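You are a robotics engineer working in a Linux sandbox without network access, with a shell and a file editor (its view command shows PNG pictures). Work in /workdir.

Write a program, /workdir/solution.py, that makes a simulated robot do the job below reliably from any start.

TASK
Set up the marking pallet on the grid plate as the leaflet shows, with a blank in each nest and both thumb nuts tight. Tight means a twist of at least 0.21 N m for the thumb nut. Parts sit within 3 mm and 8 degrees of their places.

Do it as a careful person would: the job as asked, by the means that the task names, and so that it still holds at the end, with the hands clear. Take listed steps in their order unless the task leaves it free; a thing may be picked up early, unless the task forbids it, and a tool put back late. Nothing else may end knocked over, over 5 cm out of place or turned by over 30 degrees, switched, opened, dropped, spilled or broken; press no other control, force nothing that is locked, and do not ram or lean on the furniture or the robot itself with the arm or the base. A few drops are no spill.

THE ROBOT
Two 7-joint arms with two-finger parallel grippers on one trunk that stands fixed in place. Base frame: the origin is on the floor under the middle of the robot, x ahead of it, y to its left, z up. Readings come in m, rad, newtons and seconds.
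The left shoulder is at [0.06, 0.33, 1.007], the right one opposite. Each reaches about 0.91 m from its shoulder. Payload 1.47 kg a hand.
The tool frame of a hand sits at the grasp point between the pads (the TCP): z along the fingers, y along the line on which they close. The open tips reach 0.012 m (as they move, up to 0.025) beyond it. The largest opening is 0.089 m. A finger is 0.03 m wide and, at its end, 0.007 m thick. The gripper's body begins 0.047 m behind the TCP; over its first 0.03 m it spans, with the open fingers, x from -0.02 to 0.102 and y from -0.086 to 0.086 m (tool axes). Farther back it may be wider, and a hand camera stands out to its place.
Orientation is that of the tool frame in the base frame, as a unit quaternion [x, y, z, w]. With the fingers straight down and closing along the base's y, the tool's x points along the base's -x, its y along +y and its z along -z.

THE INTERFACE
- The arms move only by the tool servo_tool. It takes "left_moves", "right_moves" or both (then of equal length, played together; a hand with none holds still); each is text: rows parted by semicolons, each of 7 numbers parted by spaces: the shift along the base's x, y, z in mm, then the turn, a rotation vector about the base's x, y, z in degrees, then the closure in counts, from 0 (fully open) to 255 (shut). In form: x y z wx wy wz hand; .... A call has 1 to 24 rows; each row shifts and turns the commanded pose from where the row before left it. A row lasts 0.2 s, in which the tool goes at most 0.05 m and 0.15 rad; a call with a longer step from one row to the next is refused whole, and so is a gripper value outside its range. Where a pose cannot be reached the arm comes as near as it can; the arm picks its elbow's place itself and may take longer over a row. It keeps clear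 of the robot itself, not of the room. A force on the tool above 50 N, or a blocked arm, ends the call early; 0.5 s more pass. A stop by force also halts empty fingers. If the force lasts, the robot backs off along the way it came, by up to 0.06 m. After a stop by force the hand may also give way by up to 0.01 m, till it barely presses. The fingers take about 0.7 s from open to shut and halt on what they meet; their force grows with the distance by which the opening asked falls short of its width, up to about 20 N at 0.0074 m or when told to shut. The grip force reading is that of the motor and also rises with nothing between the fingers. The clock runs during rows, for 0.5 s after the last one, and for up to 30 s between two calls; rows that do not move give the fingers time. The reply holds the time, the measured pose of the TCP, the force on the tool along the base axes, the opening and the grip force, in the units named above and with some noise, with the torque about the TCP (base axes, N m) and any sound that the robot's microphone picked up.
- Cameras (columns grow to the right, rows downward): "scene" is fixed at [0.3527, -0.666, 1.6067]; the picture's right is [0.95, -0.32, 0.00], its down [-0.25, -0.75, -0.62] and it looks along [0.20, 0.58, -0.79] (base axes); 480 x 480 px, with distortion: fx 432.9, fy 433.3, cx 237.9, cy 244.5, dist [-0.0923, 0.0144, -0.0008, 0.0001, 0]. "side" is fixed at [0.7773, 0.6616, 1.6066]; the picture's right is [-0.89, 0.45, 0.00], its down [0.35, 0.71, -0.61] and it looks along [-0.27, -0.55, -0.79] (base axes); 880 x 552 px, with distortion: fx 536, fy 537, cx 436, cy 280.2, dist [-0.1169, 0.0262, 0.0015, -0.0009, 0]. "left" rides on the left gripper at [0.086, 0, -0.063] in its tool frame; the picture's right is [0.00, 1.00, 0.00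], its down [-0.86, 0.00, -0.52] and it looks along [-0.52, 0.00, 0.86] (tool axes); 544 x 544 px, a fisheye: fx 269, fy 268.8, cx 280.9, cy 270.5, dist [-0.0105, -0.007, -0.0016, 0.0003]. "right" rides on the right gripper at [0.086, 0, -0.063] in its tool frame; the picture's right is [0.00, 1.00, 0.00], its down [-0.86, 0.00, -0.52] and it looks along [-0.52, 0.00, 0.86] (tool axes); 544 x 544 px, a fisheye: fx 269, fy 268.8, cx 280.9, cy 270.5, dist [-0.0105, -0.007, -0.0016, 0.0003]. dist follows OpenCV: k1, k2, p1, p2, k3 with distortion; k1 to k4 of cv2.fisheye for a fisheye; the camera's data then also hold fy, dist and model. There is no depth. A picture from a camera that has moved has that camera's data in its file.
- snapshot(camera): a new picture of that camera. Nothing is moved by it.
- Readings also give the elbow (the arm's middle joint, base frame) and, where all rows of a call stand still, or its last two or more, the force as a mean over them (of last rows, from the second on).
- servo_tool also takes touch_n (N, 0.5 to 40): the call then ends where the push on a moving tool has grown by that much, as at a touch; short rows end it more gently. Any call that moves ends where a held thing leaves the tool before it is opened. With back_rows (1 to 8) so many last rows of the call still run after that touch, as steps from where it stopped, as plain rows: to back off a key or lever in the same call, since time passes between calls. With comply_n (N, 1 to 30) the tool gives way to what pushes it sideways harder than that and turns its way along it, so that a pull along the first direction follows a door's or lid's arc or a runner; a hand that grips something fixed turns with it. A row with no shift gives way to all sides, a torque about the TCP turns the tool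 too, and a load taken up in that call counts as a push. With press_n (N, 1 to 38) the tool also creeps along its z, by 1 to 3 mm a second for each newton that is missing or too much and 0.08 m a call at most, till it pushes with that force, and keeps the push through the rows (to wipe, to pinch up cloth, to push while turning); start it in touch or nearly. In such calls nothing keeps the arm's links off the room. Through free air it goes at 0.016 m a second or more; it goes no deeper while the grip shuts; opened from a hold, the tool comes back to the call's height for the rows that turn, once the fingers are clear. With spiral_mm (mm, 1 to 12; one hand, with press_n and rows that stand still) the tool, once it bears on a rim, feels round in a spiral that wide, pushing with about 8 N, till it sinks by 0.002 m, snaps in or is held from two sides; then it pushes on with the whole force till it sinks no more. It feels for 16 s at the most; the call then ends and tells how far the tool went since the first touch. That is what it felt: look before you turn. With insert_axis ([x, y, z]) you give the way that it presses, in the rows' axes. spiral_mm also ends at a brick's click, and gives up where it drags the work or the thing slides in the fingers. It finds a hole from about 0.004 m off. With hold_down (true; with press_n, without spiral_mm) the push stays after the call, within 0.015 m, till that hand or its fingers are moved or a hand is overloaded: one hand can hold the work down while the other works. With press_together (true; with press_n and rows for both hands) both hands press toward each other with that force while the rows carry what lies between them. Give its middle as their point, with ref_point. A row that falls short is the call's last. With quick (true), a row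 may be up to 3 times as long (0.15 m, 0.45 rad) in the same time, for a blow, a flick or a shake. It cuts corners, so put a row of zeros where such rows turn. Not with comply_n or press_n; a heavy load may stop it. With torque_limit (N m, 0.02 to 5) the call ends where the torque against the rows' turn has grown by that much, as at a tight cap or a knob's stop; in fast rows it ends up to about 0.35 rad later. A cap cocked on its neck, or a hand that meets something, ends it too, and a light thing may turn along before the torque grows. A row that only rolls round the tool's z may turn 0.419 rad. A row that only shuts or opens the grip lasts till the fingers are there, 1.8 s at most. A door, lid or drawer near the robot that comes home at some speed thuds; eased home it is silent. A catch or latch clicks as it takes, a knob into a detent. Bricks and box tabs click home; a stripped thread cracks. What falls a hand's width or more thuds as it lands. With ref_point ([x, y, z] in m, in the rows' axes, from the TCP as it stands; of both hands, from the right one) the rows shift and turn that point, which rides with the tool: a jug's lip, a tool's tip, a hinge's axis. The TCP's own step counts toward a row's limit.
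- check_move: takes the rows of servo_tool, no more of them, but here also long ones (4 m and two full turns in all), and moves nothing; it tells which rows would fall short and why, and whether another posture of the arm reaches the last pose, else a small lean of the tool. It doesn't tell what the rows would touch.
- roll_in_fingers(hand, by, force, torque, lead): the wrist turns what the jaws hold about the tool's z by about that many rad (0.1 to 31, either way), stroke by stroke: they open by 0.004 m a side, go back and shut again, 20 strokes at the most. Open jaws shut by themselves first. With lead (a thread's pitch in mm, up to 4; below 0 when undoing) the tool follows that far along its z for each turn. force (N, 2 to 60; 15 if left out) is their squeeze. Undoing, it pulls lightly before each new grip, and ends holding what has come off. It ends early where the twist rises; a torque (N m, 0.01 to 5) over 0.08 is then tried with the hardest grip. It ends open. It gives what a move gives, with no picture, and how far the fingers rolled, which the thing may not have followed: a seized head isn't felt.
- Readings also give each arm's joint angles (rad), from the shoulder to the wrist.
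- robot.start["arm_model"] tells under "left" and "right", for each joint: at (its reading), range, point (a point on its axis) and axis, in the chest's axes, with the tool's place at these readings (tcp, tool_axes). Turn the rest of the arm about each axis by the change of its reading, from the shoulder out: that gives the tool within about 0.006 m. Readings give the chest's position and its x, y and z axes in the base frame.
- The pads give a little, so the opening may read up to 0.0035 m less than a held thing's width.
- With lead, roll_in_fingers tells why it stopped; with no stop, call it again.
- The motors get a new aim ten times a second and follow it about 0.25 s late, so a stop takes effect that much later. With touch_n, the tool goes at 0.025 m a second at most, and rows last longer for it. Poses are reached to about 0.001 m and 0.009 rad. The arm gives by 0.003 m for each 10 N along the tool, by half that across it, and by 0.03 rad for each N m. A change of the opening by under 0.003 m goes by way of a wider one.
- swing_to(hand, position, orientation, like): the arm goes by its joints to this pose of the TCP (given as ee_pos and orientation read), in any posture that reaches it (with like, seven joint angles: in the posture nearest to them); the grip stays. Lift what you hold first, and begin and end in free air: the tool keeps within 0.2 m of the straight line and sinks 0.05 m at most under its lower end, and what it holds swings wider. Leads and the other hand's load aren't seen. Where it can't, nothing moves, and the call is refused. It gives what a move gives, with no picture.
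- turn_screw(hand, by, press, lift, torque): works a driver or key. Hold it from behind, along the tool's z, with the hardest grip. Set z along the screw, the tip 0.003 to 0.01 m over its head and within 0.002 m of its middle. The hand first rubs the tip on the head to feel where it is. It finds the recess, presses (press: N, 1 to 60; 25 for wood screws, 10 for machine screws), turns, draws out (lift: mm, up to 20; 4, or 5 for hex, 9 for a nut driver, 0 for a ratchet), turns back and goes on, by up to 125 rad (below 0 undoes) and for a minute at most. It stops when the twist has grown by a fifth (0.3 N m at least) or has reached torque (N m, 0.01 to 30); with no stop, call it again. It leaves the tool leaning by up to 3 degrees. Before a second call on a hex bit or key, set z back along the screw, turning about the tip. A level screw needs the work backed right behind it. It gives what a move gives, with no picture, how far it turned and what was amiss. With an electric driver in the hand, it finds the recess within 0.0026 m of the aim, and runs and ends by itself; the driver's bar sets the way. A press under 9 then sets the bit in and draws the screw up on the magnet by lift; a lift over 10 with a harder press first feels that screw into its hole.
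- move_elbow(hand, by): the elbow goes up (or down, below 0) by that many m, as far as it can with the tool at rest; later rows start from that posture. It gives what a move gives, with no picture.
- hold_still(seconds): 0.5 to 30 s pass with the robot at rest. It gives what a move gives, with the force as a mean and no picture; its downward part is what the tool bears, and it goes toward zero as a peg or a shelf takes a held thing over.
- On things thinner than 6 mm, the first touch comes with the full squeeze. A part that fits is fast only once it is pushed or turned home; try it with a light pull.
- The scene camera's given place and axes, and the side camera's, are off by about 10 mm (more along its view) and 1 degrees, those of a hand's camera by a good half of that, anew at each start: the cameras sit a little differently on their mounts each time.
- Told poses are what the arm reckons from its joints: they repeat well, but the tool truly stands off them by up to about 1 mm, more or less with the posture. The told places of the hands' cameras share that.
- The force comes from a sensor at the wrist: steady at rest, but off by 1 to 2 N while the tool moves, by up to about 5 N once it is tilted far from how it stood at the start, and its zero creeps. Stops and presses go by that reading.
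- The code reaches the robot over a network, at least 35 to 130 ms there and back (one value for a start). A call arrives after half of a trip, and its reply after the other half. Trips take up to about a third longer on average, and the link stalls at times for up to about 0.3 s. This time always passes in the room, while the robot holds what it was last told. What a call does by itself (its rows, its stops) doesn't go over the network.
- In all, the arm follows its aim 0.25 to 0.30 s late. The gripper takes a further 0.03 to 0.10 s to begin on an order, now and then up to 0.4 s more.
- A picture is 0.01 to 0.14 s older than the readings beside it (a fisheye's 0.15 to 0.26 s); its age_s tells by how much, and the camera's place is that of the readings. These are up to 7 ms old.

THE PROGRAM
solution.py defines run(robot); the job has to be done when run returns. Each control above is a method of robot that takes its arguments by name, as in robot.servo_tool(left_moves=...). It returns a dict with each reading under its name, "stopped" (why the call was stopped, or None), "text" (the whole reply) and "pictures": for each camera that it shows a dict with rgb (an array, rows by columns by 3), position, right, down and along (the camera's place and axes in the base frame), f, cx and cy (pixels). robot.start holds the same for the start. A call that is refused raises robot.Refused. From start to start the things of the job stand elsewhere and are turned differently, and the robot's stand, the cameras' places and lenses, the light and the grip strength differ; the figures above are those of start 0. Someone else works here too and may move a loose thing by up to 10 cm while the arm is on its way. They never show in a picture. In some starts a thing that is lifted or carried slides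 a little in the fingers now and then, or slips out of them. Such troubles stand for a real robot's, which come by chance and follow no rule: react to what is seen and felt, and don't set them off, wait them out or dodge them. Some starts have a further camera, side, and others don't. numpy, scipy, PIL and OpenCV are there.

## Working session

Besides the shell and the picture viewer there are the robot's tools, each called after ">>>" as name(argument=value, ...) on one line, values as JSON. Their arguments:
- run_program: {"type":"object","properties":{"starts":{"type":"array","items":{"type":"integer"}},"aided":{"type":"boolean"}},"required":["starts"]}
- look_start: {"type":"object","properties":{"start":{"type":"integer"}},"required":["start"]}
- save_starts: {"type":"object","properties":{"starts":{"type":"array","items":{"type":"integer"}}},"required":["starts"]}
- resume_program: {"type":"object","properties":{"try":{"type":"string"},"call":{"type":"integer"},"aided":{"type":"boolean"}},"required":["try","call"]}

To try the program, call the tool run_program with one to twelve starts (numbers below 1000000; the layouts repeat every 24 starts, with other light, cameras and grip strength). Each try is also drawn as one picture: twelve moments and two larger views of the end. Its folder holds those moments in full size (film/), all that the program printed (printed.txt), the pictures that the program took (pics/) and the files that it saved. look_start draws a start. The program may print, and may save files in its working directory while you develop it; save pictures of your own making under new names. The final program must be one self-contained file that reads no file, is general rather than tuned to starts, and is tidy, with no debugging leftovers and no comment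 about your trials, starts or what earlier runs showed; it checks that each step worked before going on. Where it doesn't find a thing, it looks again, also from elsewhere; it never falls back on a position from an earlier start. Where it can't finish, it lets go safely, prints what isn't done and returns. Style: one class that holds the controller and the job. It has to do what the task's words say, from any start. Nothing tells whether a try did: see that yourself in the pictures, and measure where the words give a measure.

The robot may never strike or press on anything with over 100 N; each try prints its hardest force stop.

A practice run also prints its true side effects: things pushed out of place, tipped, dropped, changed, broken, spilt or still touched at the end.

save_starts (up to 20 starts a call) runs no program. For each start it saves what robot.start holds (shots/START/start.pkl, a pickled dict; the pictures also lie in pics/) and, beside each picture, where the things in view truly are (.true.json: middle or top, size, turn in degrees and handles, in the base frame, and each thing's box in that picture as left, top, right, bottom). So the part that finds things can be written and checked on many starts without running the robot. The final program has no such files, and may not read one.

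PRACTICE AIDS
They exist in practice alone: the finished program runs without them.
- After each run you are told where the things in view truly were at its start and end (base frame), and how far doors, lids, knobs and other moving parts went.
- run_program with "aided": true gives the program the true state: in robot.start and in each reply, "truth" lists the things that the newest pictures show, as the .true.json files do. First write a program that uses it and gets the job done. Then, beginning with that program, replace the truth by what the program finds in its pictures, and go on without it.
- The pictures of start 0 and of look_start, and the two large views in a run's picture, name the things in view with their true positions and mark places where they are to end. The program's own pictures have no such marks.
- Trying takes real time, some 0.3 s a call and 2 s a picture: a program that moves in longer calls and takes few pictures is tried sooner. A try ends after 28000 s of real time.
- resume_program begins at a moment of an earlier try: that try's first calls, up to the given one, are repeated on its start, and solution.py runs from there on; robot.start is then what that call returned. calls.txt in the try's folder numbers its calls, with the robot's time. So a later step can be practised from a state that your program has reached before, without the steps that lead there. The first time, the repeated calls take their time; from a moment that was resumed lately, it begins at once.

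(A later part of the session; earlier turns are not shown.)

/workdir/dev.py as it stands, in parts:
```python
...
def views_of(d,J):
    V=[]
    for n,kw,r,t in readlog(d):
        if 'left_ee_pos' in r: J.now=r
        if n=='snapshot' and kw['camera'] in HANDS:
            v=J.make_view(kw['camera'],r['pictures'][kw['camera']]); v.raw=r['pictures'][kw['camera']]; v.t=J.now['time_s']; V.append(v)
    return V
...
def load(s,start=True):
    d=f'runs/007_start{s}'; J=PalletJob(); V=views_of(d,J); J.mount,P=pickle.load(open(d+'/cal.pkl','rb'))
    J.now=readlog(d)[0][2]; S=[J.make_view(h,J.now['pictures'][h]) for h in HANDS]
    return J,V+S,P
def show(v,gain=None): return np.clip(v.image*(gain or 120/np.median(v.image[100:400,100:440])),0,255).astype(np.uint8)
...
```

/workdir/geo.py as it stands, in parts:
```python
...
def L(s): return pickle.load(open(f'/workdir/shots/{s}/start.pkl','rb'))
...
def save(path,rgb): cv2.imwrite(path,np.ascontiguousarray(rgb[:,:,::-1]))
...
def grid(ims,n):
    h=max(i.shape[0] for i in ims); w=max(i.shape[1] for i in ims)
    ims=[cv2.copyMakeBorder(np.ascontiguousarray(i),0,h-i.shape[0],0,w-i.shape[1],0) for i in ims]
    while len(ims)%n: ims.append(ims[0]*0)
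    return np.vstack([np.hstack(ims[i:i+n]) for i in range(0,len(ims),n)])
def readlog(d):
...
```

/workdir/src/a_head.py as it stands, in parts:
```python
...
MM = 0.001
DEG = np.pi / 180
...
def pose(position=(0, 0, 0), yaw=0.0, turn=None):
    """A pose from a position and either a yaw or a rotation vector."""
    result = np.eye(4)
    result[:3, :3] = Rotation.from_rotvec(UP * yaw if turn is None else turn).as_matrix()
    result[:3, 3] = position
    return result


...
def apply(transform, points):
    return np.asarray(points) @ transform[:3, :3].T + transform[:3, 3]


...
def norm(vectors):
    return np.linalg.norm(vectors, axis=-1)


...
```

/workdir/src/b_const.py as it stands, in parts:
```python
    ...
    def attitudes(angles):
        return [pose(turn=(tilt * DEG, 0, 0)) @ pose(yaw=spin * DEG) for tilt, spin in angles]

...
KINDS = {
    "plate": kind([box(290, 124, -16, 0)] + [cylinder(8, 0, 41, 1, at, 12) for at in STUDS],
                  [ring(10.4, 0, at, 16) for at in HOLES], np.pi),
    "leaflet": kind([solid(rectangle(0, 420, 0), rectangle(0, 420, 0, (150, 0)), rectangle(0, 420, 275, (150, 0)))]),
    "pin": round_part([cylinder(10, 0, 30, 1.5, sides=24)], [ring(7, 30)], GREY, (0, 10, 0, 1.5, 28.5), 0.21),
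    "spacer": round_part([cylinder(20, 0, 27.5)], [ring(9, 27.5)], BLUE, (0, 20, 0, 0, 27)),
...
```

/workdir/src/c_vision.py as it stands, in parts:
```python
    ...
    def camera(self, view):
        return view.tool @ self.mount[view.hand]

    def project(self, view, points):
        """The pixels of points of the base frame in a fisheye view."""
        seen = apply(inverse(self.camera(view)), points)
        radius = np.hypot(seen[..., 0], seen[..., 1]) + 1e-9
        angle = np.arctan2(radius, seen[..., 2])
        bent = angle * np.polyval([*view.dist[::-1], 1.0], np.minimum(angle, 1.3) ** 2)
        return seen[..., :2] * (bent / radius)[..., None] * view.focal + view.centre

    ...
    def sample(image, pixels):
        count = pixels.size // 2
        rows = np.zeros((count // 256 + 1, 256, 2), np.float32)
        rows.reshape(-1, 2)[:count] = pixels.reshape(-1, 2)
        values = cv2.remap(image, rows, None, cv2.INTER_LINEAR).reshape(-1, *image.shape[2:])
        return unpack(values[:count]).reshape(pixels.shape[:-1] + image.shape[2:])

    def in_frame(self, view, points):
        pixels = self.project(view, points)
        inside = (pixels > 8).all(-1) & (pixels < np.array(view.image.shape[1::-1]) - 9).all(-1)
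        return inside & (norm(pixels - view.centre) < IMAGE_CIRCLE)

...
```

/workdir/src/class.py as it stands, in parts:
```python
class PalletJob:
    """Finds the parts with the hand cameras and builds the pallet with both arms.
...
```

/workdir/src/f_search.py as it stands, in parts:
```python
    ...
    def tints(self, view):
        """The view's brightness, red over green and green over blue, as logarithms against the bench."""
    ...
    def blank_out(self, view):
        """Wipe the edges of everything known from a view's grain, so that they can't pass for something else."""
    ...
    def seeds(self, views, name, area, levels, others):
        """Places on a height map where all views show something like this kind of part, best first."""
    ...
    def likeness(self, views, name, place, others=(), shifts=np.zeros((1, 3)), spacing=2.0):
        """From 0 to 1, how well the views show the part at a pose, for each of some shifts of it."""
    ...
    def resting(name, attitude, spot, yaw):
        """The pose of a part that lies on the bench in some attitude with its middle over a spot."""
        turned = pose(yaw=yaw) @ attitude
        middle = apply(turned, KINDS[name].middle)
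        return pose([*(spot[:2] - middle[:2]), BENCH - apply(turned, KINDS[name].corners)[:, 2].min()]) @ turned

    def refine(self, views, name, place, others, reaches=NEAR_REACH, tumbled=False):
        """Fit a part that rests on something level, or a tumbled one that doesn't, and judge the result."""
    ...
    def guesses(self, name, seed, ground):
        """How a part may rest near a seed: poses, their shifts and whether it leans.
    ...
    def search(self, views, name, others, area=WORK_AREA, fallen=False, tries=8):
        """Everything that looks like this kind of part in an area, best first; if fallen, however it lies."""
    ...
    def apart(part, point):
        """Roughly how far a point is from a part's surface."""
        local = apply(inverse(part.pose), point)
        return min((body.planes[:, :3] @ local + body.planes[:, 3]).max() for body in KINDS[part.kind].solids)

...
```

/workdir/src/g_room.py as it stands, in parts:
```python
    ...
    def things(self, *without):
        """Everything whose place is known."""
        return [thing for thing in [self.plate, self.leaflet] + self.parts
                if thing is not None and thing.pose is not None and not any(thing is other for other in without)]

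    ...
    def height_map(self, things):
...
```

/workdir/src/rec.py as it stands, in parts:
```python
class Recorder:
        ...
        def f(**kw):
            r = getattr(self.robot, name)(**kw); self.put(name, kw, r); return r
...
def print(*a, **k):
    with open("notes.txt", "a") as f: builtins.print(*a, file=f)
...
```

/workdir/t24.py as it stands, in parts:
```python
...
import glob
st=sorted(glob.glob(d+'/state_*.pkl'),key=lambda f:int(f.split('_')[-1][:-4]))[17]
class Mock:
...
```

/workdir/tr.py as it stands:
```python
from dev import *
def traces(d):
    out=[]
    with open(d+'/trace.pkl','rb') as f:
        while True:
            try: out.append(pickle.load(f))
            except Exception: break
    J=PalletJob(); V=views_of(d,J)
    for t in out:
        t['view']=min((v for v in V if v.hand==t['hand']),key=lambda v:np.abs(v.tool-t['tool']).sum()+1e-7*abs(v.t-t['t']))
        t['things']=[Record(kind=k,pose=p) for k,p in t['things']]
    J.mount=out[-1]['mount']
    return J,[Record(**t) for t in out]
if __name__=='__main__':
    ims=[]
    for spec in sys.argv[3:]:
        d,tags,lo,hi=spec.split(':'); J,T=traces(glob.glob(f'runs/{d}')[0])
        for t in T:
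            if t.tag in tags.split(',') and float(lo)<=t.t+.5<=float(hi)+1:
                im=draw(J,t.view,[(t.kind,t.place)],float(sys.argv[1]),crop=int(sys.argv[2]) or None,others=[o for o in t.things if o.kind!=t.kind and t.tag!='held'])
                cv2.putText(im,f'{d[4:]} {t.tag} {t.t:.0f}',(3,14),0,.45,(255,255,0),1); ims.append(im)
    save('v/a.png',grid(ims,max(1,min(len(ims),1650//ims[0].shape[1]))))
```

```bash
cd /workdir; sed -n '/ 811 PUT nut/,$p' runs/020_start142/notes.txt | grep stroke | tail -14 | cut -c1-200; cat lg.py; python lg.py 020_start142:1040:1075 | cut -c1-220 | tail -32; sed -n '/slipped/,$p' runs/020_start131/notes.txt | head; grep -B12 -A3 "spacer: it slipped" runs/020_start122/notes.txt | cut -c1-170
```

```text
 890   stroke 12.8 [0.3 0.7 3.9] F [-1.6 -0.9  1.1] M 0.02 zero -0.02 o 0.0281 []
 901   stroke 14.7 [-0.4  1.2  3.1] F [-1.6 -1.6  0.8] M 0.01 zero -0.03 o 0.0277 []
 912   stroke 16.6 [0.2 0.5 2.8] F [4.6 2.  0.9] M 0.01 zero -0.02 o 0.0274 []
 923   stroke 18.5 [-0.7  1.1  2.3] F [ 1.3 -1.9  1.1] M 0.01 zero 0.0 o 0.0281 []
 934   stroke 20.4 [-0.2  0.8  1.9] F [-1.   0.3  1.2] M 0.03 zero -0.02 o 0.0274 []
 944   stroke 22.3 [-0.1  0.9  1.4] F [-1.3  1.1  0.8] M 0.01 zero -0.03 o 0.0277 []
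 955   stroke 24.2 [0.1 0.9 0.9] F [-3.  -1.3  0.9] M 0.0 zero -0.03 o 0.0281 []
 967   stroke 26.1 [0.1 0.5 1.6] F [3.7 0.3 0.5] M 0.01 zero -0.03 o 0.0274 []
 978   stroke 28.0 [0.4 0.2 0.8] F [ 2.2 -0.9  0.9] M 0.02 zero -0.04 o 0.0281 []
 989   stroke 29.9 [-0.3  1.  -0.4] F [-3.5 -2.4  0.9] M 0.02 zero -0.03 o 0.0277 []
1000   stroke 31.8 [-0.5  0.9 -0.4] F [-2.4  0.6  0.3] M 0.01 zero -0.03 o 0.0274 []
1012   stroke 33.7 [-0.9  1.2  0.4] F [-0.3 -0.8  4.3] M 0.01 zero -0.04 o 0.0281 []
1022   stroke 35.6 [-0.4  0.7  0. ] F [-0.9  0.7  2.4] M 0.0 zero -0.04 o 0.0274 []
1034   stroke 37.5 [-0.3  0.4 -1.1] F [-0.8  2.3 -4.2] M 0.06 zero -0.06 o 0.0277 []
import sys
from geo import *
np.set_printoptions(suppress=True,precision=1,linewidth=200)
def show(d,lo,hi):
    L=readlog(glob.glob('runs/'+d)[0]); last={}
    for i,(n,kw,r,t) in enumerate(L):
        if 'time_s' not in r or 'left_ee_pos' not in r: continue
        for h in('left','right'):
            p=np.array(r[h+'_ee_pos'])*1000
            if h+'_moves' in kw and n=='servo_tool' and lo<=r['time_s']<=hi:
                R=np.array([x.split() for x in kw[h+'_moves'].split(';')],float)
                print(i,round(r['time_s']),len(R),'cmd',R[:,:3].sum(0),'got',p-last[h],'at',p,'F',np.array(r[h+'_wrist_force']),'o',round(r[h+'_opening']*1000,1),*[f'{k[:6]}={v}' for k,v in kw.items() if 'moves' not in k and 'axis' not in k],(r['stopped'] or '').split('hand): ')[-1][:30])
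            last[h]=p
for a in sys.argv[1:]:
    d,lo,hi=a.split(':'); print('==',d); show(d,float(lo),float(hi))
== 020_start142
557 1041 15 cmd [-0.3 -0.3  2.1] got [ 0.1 -0.6  4.3] at [749.  -17.  829.8] F [0.1 0.  0.8] o 35.6 
558 1042 2 cmd [0. 0. 0.] got [-0.4  0.1  0.3] at [748.6 -16.9 830.1] F [-0.4  0.   0.6] o 28.1 
559 1047 20 cmd [-0.4  1.1 -2.5] got [0.3 0.1 4. ] at [748.9 -16.8 834.1] F [-0.2 -0.8  3.6] o 0.0 the held thing left the tool; 
561 1049 7 cmd [-46.2 -27.6  35.9] got [-46.  -27.1  36.1] at [702.9 -43.9 870.2] F [0.  0.1 0.3] o 88.9 
564 1054 15 cmd [ 16.4 -41.   -0.2] got [ 16.7 -40.5   0.1] at [719.6 -84.4 870.3] F [-0.2  0.   0.6] o 88.9 
567 1060 16 cmd [-51.4 -51.3  -0.3] got [-51.7 -52.   -0.3] at [ 667.9 -136.4  870. ] F [-0.2  0.   0.6] o 88.9 
570 1064 15 cmd [ 12.2 -41.4   0. ] got [ 12.4 -41.2   0.2] at [ 680.3 -177.6  870.2] F [0.  0.3 0.6] o 88.9 
573 1069 14 cmd [-33.1 136.8  -0.2] got [-33.1 137.   -0.3] at [647.2 -40.6 869.9] F [-0.3  0.3  0.5] o 88.9 
576 1074 15 cmd [ 18.  -40.1   0.1] got [ 18.3 -40.5   0.4] at [665.5 -81.1 870.3] F [0.1 0.  0.5] o 88.9 
oblong nest: it slipped out of the fingers.
Traceback (most recent call last):
  File "solution.py", line 1642, in run
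    self.install(part)
    ~~~~~~~~~~~~^^^^^^
  File "solution.py", line 1602, in install
    self.find_again(part)
    ~~~~~~~~~~~~~~~^^^^^^
  File "solution.py", line 1355, in find_again
    raise LookupError("it was not found")
spacer: it slipped out of the fingers.
 297   candidate [639.8 220.7 773.8] up 1.0 False 0.57 0.63
 297 PICK spacer left tilt/twist [  0. -48.] cost 1.3 gap 0.016  at [639.6 221.2 760. ]
 309   see spacer [0. 0.] 0.0 merit 0.67
```

View /workdir/runs/020_start131/film.png

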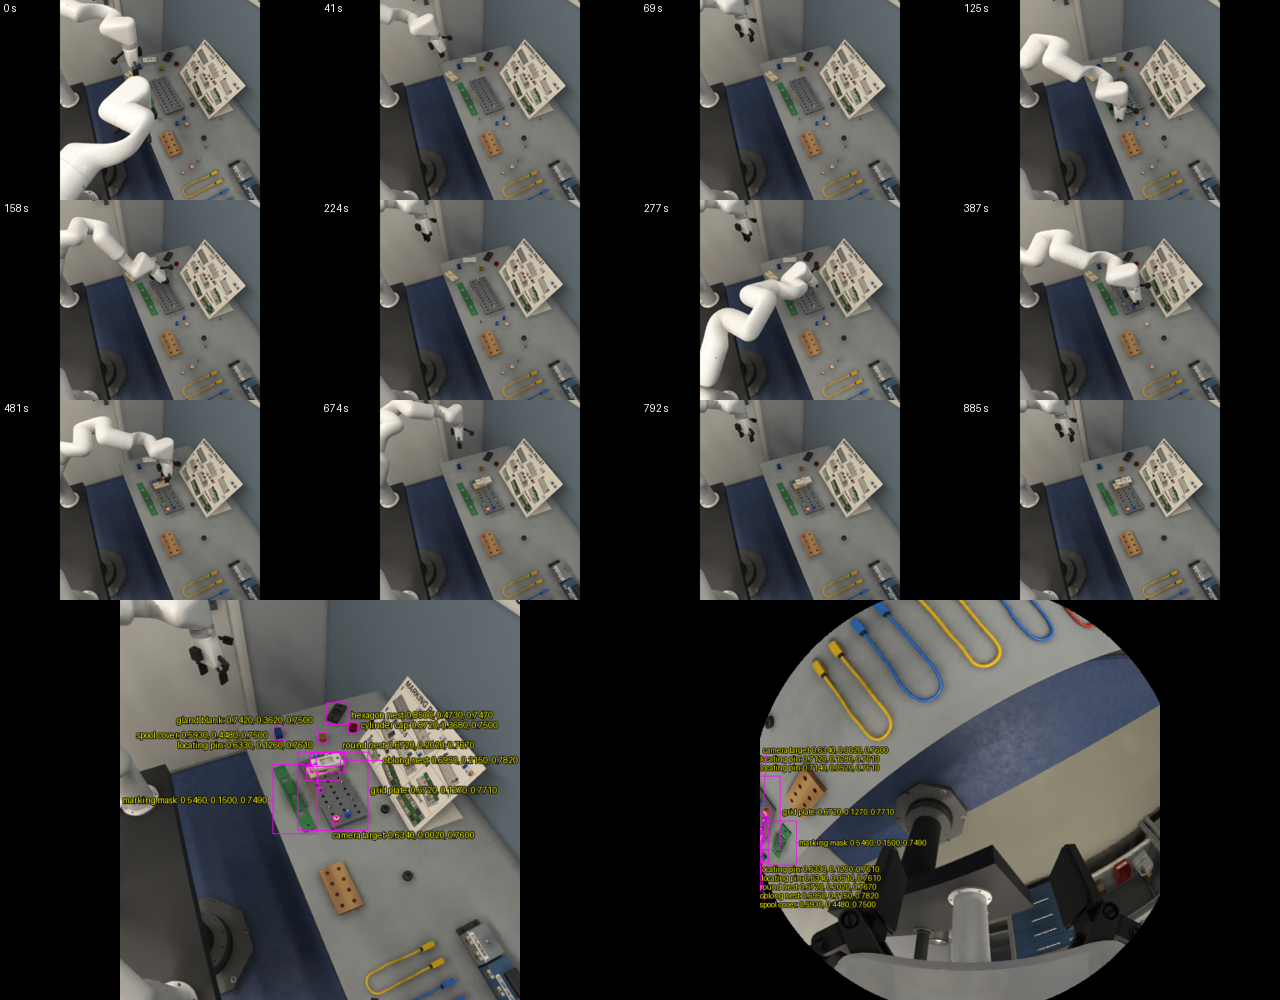

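```bash
cd /workdir; cat dev.py; cat t18.py | head -50; ls runs/020_start131/*.pkl | tail -30 | tr '\n' ' '
```

```text
import sys; sys.path.insert(0,'/workdir')
from geo import readlog, grid, save, truth, glob
import numpy as np, cv2
np.set_printoptions(suppress=True,precision=2,linewidth=170)
def source(parts,init=''):
    r=lambda n:open(f'/workdir/src/{n}.py').read()
    return r('a_head')+r('b_const')+'\nclass PalletJob:\n'+init+''.join(r(p) for p in parts)
INIT='''
    def __init__(self):
        self.mount={h:CAMERA_MOUNT.copy() for h in HANDS}; self.hand_shapes={}
        self.shoulder={h:np.array([0.06,0.33*SIDE[h],1.007]) for h in HANDS}; self.refused={h:[] for h in HANDS}; self.busy=None; self.clutter=np.full(MAP_SIZE,BENCH,np.float32)
'''
exec(source(sorted(f.split('/')[-1][:-3] for f in glob.glob('/workdir/src/[c-g]_*.py')),INIT),globals())
def views_of(d,J):
    V=[]
    for n,kw,r,t in readlog(d):
        if 'left_ee_pos' in r: J.now=r
        if n=='snapshot' and kw['camera'] in HANDS:
            v=J.make_view(kw['camera'],r['pictures'][kw['camera']]); v.raw=r['pictures'][kw['camera']]; v.t=J.now['time_s']; V.append(v)
    return V
def draw(J,v,items,scale=2,gain=None,crop=None,others=()):
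    im=v.image*np.float32(gain or 120/np.median(v.image[100:400,100:440]))
    im=cv2.resize(np.clip(im,0,255).astype(np.uint8),None,fx=scale,fy=scale,interpolation=cv2.INTER_CUBIC)
    allp=[]
    for name,T in items:
        l=J.outline(v,name,T,others,spacing=max(1.5,5/scale))
        px=(J.project(v,apply(T,l.points))+0.5)*scale-0.5; allp.append(px)
        for p in px: cv2.circle(im,(int(p[0]*8),int(p[1]*8)),5,(255,0,255),-1,cv2.LINE_AA,3)
    if crop:
        px=np.vstack(allp); c=((px.min(0)+px.max(0))/2) if len(px) else (272*scale,272*scale)
        im=cv2.getRectSubPix(im,(crop,crop),(int(c[0])+.5,int(c[1])+.5))
    return im
def draw_hand(J,v,im,scale):
    for b in J.hand_shape(v.opening).solids:
        C=b.corners; H=ConvexHull(C)
        for a in range(len(C)):
            for c in range(a):
                on=(np.abs(C[[a,c]]@b.planes[:,:3].T+b.planes[:,3])<1e-6).all(0).sum()
                if on>=2:
                    px=(J.project(v,apply(v.tool,np.linspace(C[a],C[c],12)))+.5)*scale-.5
                    cv2.polylines(im,[(px*8).astype(np.int32)],False,(255,255,0),1,cv2.LINE_AA,3)
import pickle
def load(s,start=True):
    d=f'runs/007_start{s}'; J=PalletJob(); V=views_of(d,J); J.mount,P=pickle.load(open(d+'/cal.pkl','rb'))
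    J.now=readlog(d)[0][2]; S=[J.make_view(h,J.now['pictures'][h]) for h in HANDS]
    return J,V+S,P
def show(v,gain=None): return np.clip(v.image*(gain or 120/np.median(v.image[100:400,100:440])),0,255).astype(np.uint8)
NAMES={'locating pin':'pin','camera target':'target','cylinder cap':'round blank','spool cover':'oblong blank','gland blank':'hexagon blank','marking mask':'mask','grid plate':'plate','mask spacer':'spacer'}
def parts_of(s):
    return [Record(kind=NAMES.get(t['name'],t['name']),pose=pose([*t['centre'][:2],0.76 if t['name']=='grid plate' else 0.74],t['yaw']*DEG)) for t in truth(s)]
ALL=(0,1,3,5,7,8,10,11,13,15,19,22)
def world(s):
    J,V,P=load(s); K=[Record(**k) for k in pickle.load(open(f'runs/007_start{s}/known.pkl','rb'))]
    J.plate,J.leaflet,J.parts=K[0],K[1],K[2:]
    if J.stripe_evidence(V,P)<0: J.plate.pose=P@pose(yaw=np.pi)
    return J,V
def mapim(J):
    top=J.height_map(J.things()); c=np.clip((J.clutter-BENCH)/.12,0,1); k=np.clip((top-BENCH)/.06,0,1)
    im=np.dstack([(c>0)*(.3+.7*c),(k>0)*(.3+.7*k),0*c]); return (im[::-2,::-2]*255).astype(np.uint8)
from tr import *
import time
def scene(d,t):
    J,T=traces(d); V=views_of(d,J); x=max((x for x in T if x.t<=t+1),key=lambda x:x.t)
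    J.plate,J.leaflet,J.parts=x.things[0],x.things[1],x.things[2:]
    return J,V
def test(run,lo,hi,name,spot,drop=None):
    d='runs/'+run; J,V=scene(d,hi); V=[v for v in V if lo<=v.t<=hi]
    if drop: J.parts=[p for p in J.parts if norm(p.pose[:2,3]-drop)>0.004]
    for v in V: J.blank_out(v)
    t0=time.time(); area=np.repeat(spot,2)+0.16*np.array([-1,1,-1,1])
    F=J.search(V[:2],name,J.things(),area,True,20 if name=='pin' else 4)
    print(run,len(V),round(time.time()-t0,1),[(round(f.merit,2),f.tumbled,(apply(f.pose,KINDS[name].middle)/MM).round().tolist(),round(np.arccos(f.pose[2,2])/DEG)) for f in F[:3]])
    return [draw(J,v,[(name,F[0].pose)],2,crop=270) for v in V[:3]] if F else []
if __name__=='__main__':
    ims=[]
    for a in [('017_start20',475,487,'hexagon blank',(.613,-.074)),('017_start6',690,712,'nut',(.59,.15)),('017_start9',232,239,'pin',(.6,-.38)),('017_start2',187,202,'pin',(.684,-.152)),('017_start21',162,177,'pin',(.606,-.139)),('016_start3',575,589,'nut',(.579,-.064))]: ims+=test(*a)
    save('v/a.png',grid(ims,6))
runs/020_start131/log.pkl runs/020_start131/state_136.pkl runs/020_start131/state_153.pkl runs/020_start131/state_169.pkl runs/020_start131/state_184.pkl runs/020_start131/state_203.pkl runs/020_start131/state_224.pkl runs/020_start131/state_239.pkl runs/020_start131/state_257.pkl runs/020_start131/state_274.pkl runs/020_start131/state_54.pkl runs/020_start131/state_72.pkl runs/020_start131/state_87.pkl runs/020_start131/trace.pkl 
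```

```bash
cd /workdir; cat > drop.py <<'E'
from dev import *
import os,time
def state(run,t):
    """The program's knowledge at the last checkpoint before time t, and all views."""
    d=glob.glob('runs/'+run)[0]; J=PalletJob(); V=views_of(d,J); L=readlog(d)
    n=max(k for k in (int(f.split('_')[-1][:-4]) for f in glob.glob(d+'/state_*.pkl')) if max(r.get('time_s',0) for _,_,r,_ in L[:k+1])<=t)
    vars(J).update(pickle.load(open(f'{d}/state_{n}.pkl','rb'))); J.clutter=J.clutter.repeat(4,0).repeat(4,1)
    part=next(p for p in J.parts if not p.seated); part.was=part.pose; part.pose=None
    return J,V,part
def crop(J,v,p,size=160,scale=2):
    c=J.project(v,np.array(p)); return cv2.resize(cv2.getRectSubPix(show(v),(size,size),tuple(map(float,c))),None,fx=scale,fy=scale,interpolation=cv2.INTER_CUBIC)
E
cat > t26.py <<'E'
from drop import *
ims=[]
for run,t,p in (('020_start131',495,(.695,.215,.782)),('020_start139',145,(.464,.045,.765)),('020_start121',295,(.538,-.099,.77))):
    J,V,part=state(run,t); W=[v for v in V if v.t>t and J.in_frame(v,np.array([p]))[0] and norm(J.camera(v)[:3,3]-p)<.25][:5]
    print(run,[round(v.t) for v in W]); ims+=[crop(J,v,p) for v in W]+[np.zeros((320,320,3),np.uint8)]*(5-len(W))
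save('v/a.png',grid(ims,5))
E
python t26.py
```

```text
020_start131 [499, 504, 517, 538, 543]
020_start139 [149, 153, 165, 172, 176]
020_start121 [298, 311, 316, 327, 330]
```

View /workdir/v/a.png

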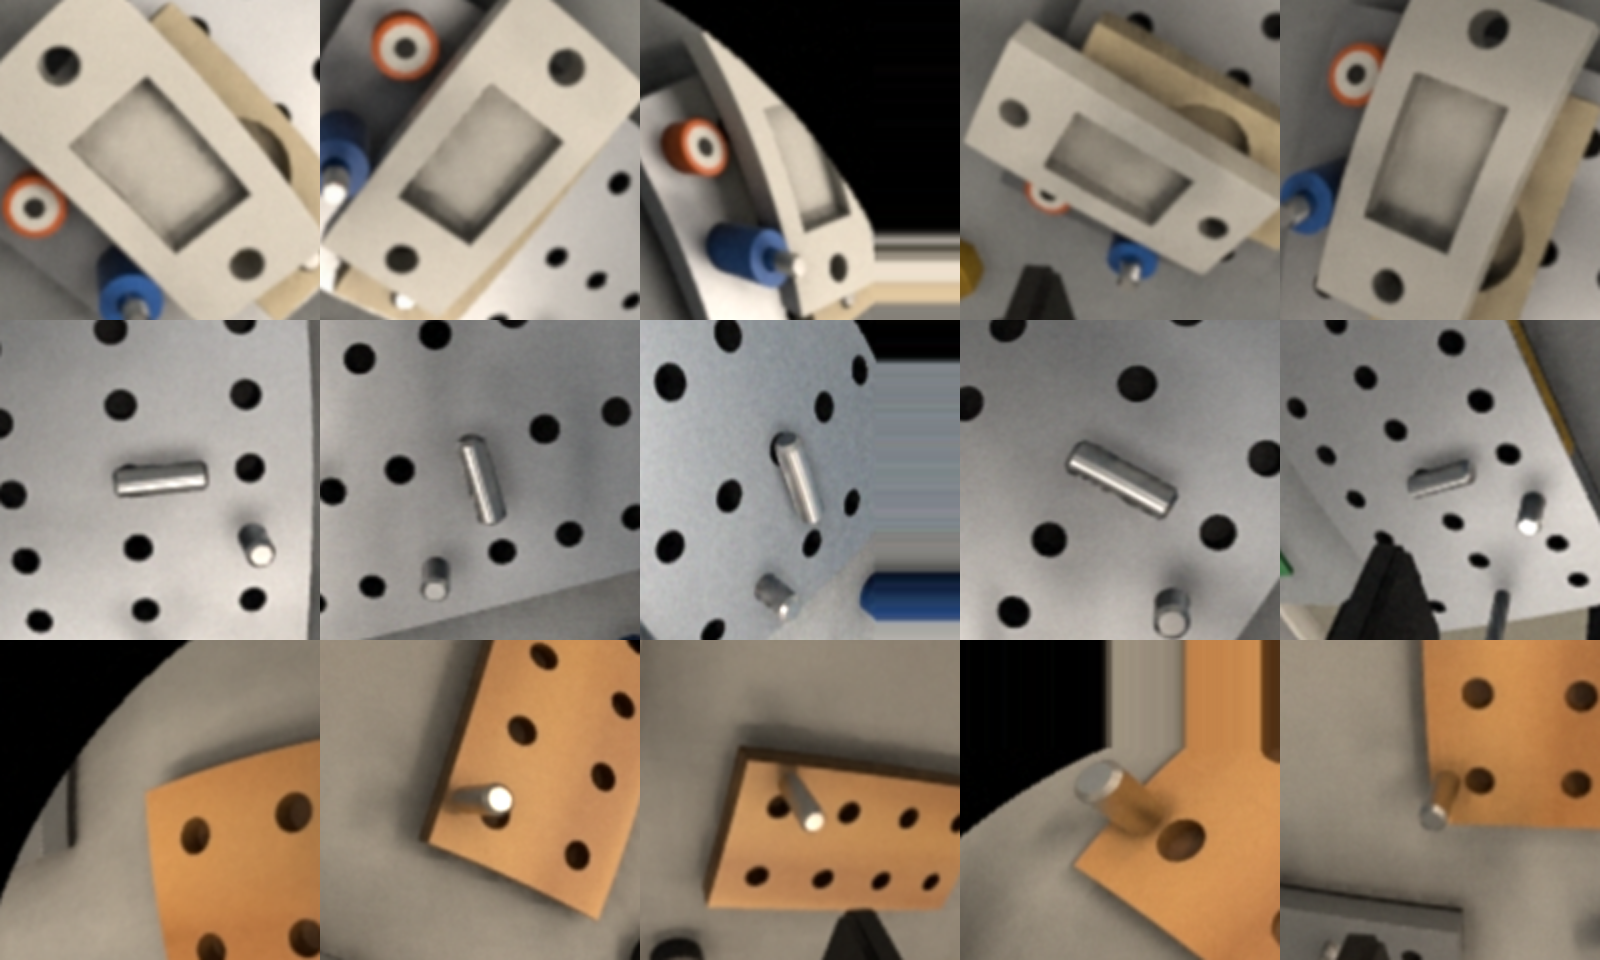

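```bash
cd /workdir; python lg.py 020_start142:1015:1047 | cut -c1-200 | tail -14; cat > t27.py <<'E'
from drop import *
J,V,part=state('020_start131',495); W=[v for v in V if 495<v.t<506]; p=np.array([.695,.215,.789])
for v in W: print(v.t,J.sample(J.tints(v),J.project(v,p+np.array([(0.03,0,0),(-.03,0.01,0),(.1,-.1,-.049),(-.15,0.1,-.049)]))).round(2).tolist())
J,V,part=state('020_start139',145); W=[v for v in V if 145<v.t<155]
T=J.resting('pin',KINDS['pin'].attitudes[1],np.array([.464,.045]),0)
best=max((J.likeness(W,'pin',pose((0,0,.02))@J.resting('pin',KINDS['pin'].attitudes[1],np.array([.464,.045]),y),J.things())[0],y) for y in np.arange(0,3.15,.05)); print(best)
for v in W: J.blank_out(v)
print(J.likeness(W,'pin',pose((0,0,.02))@J.resting('pin',KINDS['pin'].attitudes[1],np.array([.464,.045]),best[1]),J.things()))
for v in W: print(J.sample(J.tints(v),J.project(v,np.array([(.464,.045,.77),(.464,.055,.76),(.464,.035,.76)]))).round(2).tolist())
top=J.height_map(J.things())
S=J.seeds(W,'pin',(.3,.62,-.1,.2),cv2.morphologyEx(top, cv2.MORPH_OPEN, np.ones((15, 15)))+.007,J.things()); print(len(S),norm(S[:,:2]-(.464,.045)).round(3)[:30])
E
python t27.py
```

```text
== 020_start142
549 1017 15 cmd [ 0.9 -1.1  0.2] got [ 2.2 -1.5 -0.4] at [750.  -17.3 827. ] F [ 0.  -0.1  0.9] o 36.0 
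550 1018 2 cmd [0. 0. 0.] got [-0.8  0.9  1.1] at [749.2 -16.4 828.1] F [-1.6  0.8  2.4] o 27.7 
551 1022 20 cmd [-0.9  0.4 -0.5] got [-0.5  0.3 -0.5] at [748.7 -16.1 827.6] F [-0.9  0.7  2.4] o 27.4 
552 1024 2 cmd [0. 0. 0.] got [-0.9  0.1 -0.4] at [747.8 -16.  827.2] F [-0.2 -0.4  0.8] o 35.3 
553 1028 15 cmd [ 0.8 -0.8  0.4] got [ 1.3 -0.9 -0.3] at [749.1 -16.9 826.9] F [-0.3  0.2  0.4] o 35.3 
554 1030 2 cmd [0. 0. 0.] got [-0.1  0.4 -0.1] at [749.  -16.5 826.8] F [-2.7  1.5  0.8] o 27.7 
555 1034 20 cmd [-0.7  0.5  0.8] got [-0.2  0.1 -0.3] at [748.8 -16.4 826.5] F [-0.8  2.3 -4.2] o 27.7 
556 1037 2 cmd [0. 0. 0.] got [ 0.1  0.  -1. ] at [748.9 -16.4 825.5] F [0.  0.1 0.9] o 35.6 
557 1041 15 cmd [-0.3 -0.3  2.1] got [ 0.1 -0.6  4.3] at [749.  -17.  829.8] F [0.1 0.  0.8] o 35.6 
558 1042 2 cmd [0. 0. 0.] got [-0.4  0.1  0.3] at [748.6 -16.9 830.1] F [-0.4  0.   0.6] o 28.1 
559 1047 20 cmd [-0.4  1.1 -2.5] got [0.3 0.1 4. ] at [748.9 -16.8 834.1] F [-0.2 -0.8  3.6] o 0.0 the held thing left the tool; 
499.2 [[0.47999998927116394, 0.029999999329447746, 0.05000000074505806], [0.47999998927116394, 0.029999999329447746, 0.03999999910593033], [0.0, 0.0, 0.0], [0.07999999821186066, -0.0, -0.0]]
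504.1 [[0.4699999988079071, 0.029999999329447746, 0.03999999910593033], [0.4099999964237213, 0.029999999329447746, 0.03999999910593033], [0.07999999821186066, 0.009999999776482582, 0.009999999776482582], [0.009999999776482582, 0.0, -0.009999999776482582]]
(np.float64(0.5651703668585442), np.float64(0.15000000000000002))
[0.39]
[[0.6100000143051147, 0.019999999552965164, 0.0], [-0.18000000715255737, -0.0, 0.019999999552965164], [0.6100000143051147, 0.019999999552965164, -0.0]]
[[0.3700000047683716, 0.019999999552965164, 0.0], [-0.3199999928474426, -0.05999999865889549, -0.029999999329447746], [0.5, 0.019999999552965164, 0.019999999552965164]]
109 [0.07 0.01 0.11 0.14 0.11 0.12 0.13 0.03 0.15 0.14 0.12 0.12 0.15 0.16 0.09 0.1  0.16 0.09 0.15 0.09 0.14 0.07 0.1  0.17 0.13 0.12 0.11 0.17 0.17 0.13]
```

```bash
cd /workdir; python lg.py 020_start139:141:150 | cut -c1-200; cat > t27.py <<'E'
from drop import *
exec('class X:\n'+open('src/i_survey.py').read()); PalletJob.candidates=X.candidates
for run,t,spot in (('020_start131',495,(.69,.2)),('020_start139',145,(.47,.04))):
    J,V,part=state(run,t); W=[v for v in V if t<v.t][:2]
    name=part.kind; area=np.repeat(spot,2)+0.16*np.array([-1,1,-1,1])
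    for v in W: J.blank_out(v)
    top=J.height_map(J.things())
    S=J.seeds(W,name,area,cv2.morphologyEx(top, cv2.MORPH_OPEN, np.ones((15, 15)))+.007,J.things()); print(name,S[:3])
    F=J.search(W,name,J.things(),area,True,3)
    print([(round(f.merit,2),f.tumbled,(apply(f.pose,KINDS[name].middle)/MM).round().tolist(),round(np.arccos(f.pose[2,2])/DEG),[round(J.apart(o,apply(f.pose,KINDS[name].middle)),3) for o in J.things() if J.apart(o,apply(f.pose,KINDS[name].middle))<.01]) for f in F[:3]])
E
python t27.py
```

```text
== 020_start139
75 142 4 cmd [ 0.  0. 45.] got [-0.1 -0.3 44.9] at [567.6 -96.3 828.7] F [-0.3  0.  -0.4] o 9.9 
77 146 11 cmd [-137.   185.5    6.1] got [-137.4  186.2    6. ] at [430.2  89.9 834.7] F [ 0.   0.  -0.3] o 0.0 the held thing left the tool; 
79 149 11 cmd [ -6.6 -39.6  35.3] got [ -6.  -39.7  35.2] at [424.2  50.2 869.9] F [-0.4  0.3 -0.2] o 88.9 
oblong nest [[0.67 0.12 0.77]
 [0.79 0.04 0.75]
 [0.53 0.36 0.75]]
[(np.float64(0.12), True, [786.0, 28.0, 782.0], 23, []), (np.float64(0.05), True, [646.0, 130.0, 790.0], 26, [])]
pin [[ 0.63  0.09  0.77]
 [ 0.63 -0.02  0.75]
 [ 0.4   0.04  0.77]]
[(np.float64(0.2), True, [624.0, 89.0, 789.0], 21, [np.float64(0.007)]), (np.float64(0.12), False, [400.0, 51.0, 775.0], 0, [])]
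```

```bash
cd /workdir; cat > t27.py <<'E'
from drop import *
J,V,part=state('020_start139',145); W=[v for v in V if 145<v.t][:2]
for v in W: J.blank_out(v)
name='pin'; top=J.height_map(J.things()); ground = cv2.erode(top, np.ones((4, 4))); near=J.things()
for seed in (np.array([.464,.045,.767]),np.array([.47,.052,.767])):
    R=[]
    for place, shifts, tumbled in J.guesses(name, seed, ground):
        m=J.likeness(W,name,place,near,shifts,4.0); R.append((m.max(),pose(shifts[m.argmax()])@place,tumbled))
    R.sort(key=lambda g:-g[0])
    for m,p,t in R[:4]:
        f=J.refine(W,name,p,near,tumbled=t); print(round(m,2),t,apply(p,KINDS[name].middle)/MM,p[2,2].round(2),round(f.merit,2))
E
python t27.py
```

```text
0.17 False [447.33  25.   775.01] 1.0 0.13
0.0 False [444.    25.   780.96] 0.0 0.02
0.0 False [444.    25.   780.96] 0.0 0.02
0.0 False [444.    25.   780.08] 0.0 -0.02
0.08 False [471.67  35.33 775.01] 1.0 0.1
0.0 False [450.    32.   764.96] 0.0 -0.01
0.0 False [450.    32.   764.96] 0.0 -0.01
0.0 False [450.    32.   764.96] 0.0 -0.01
```

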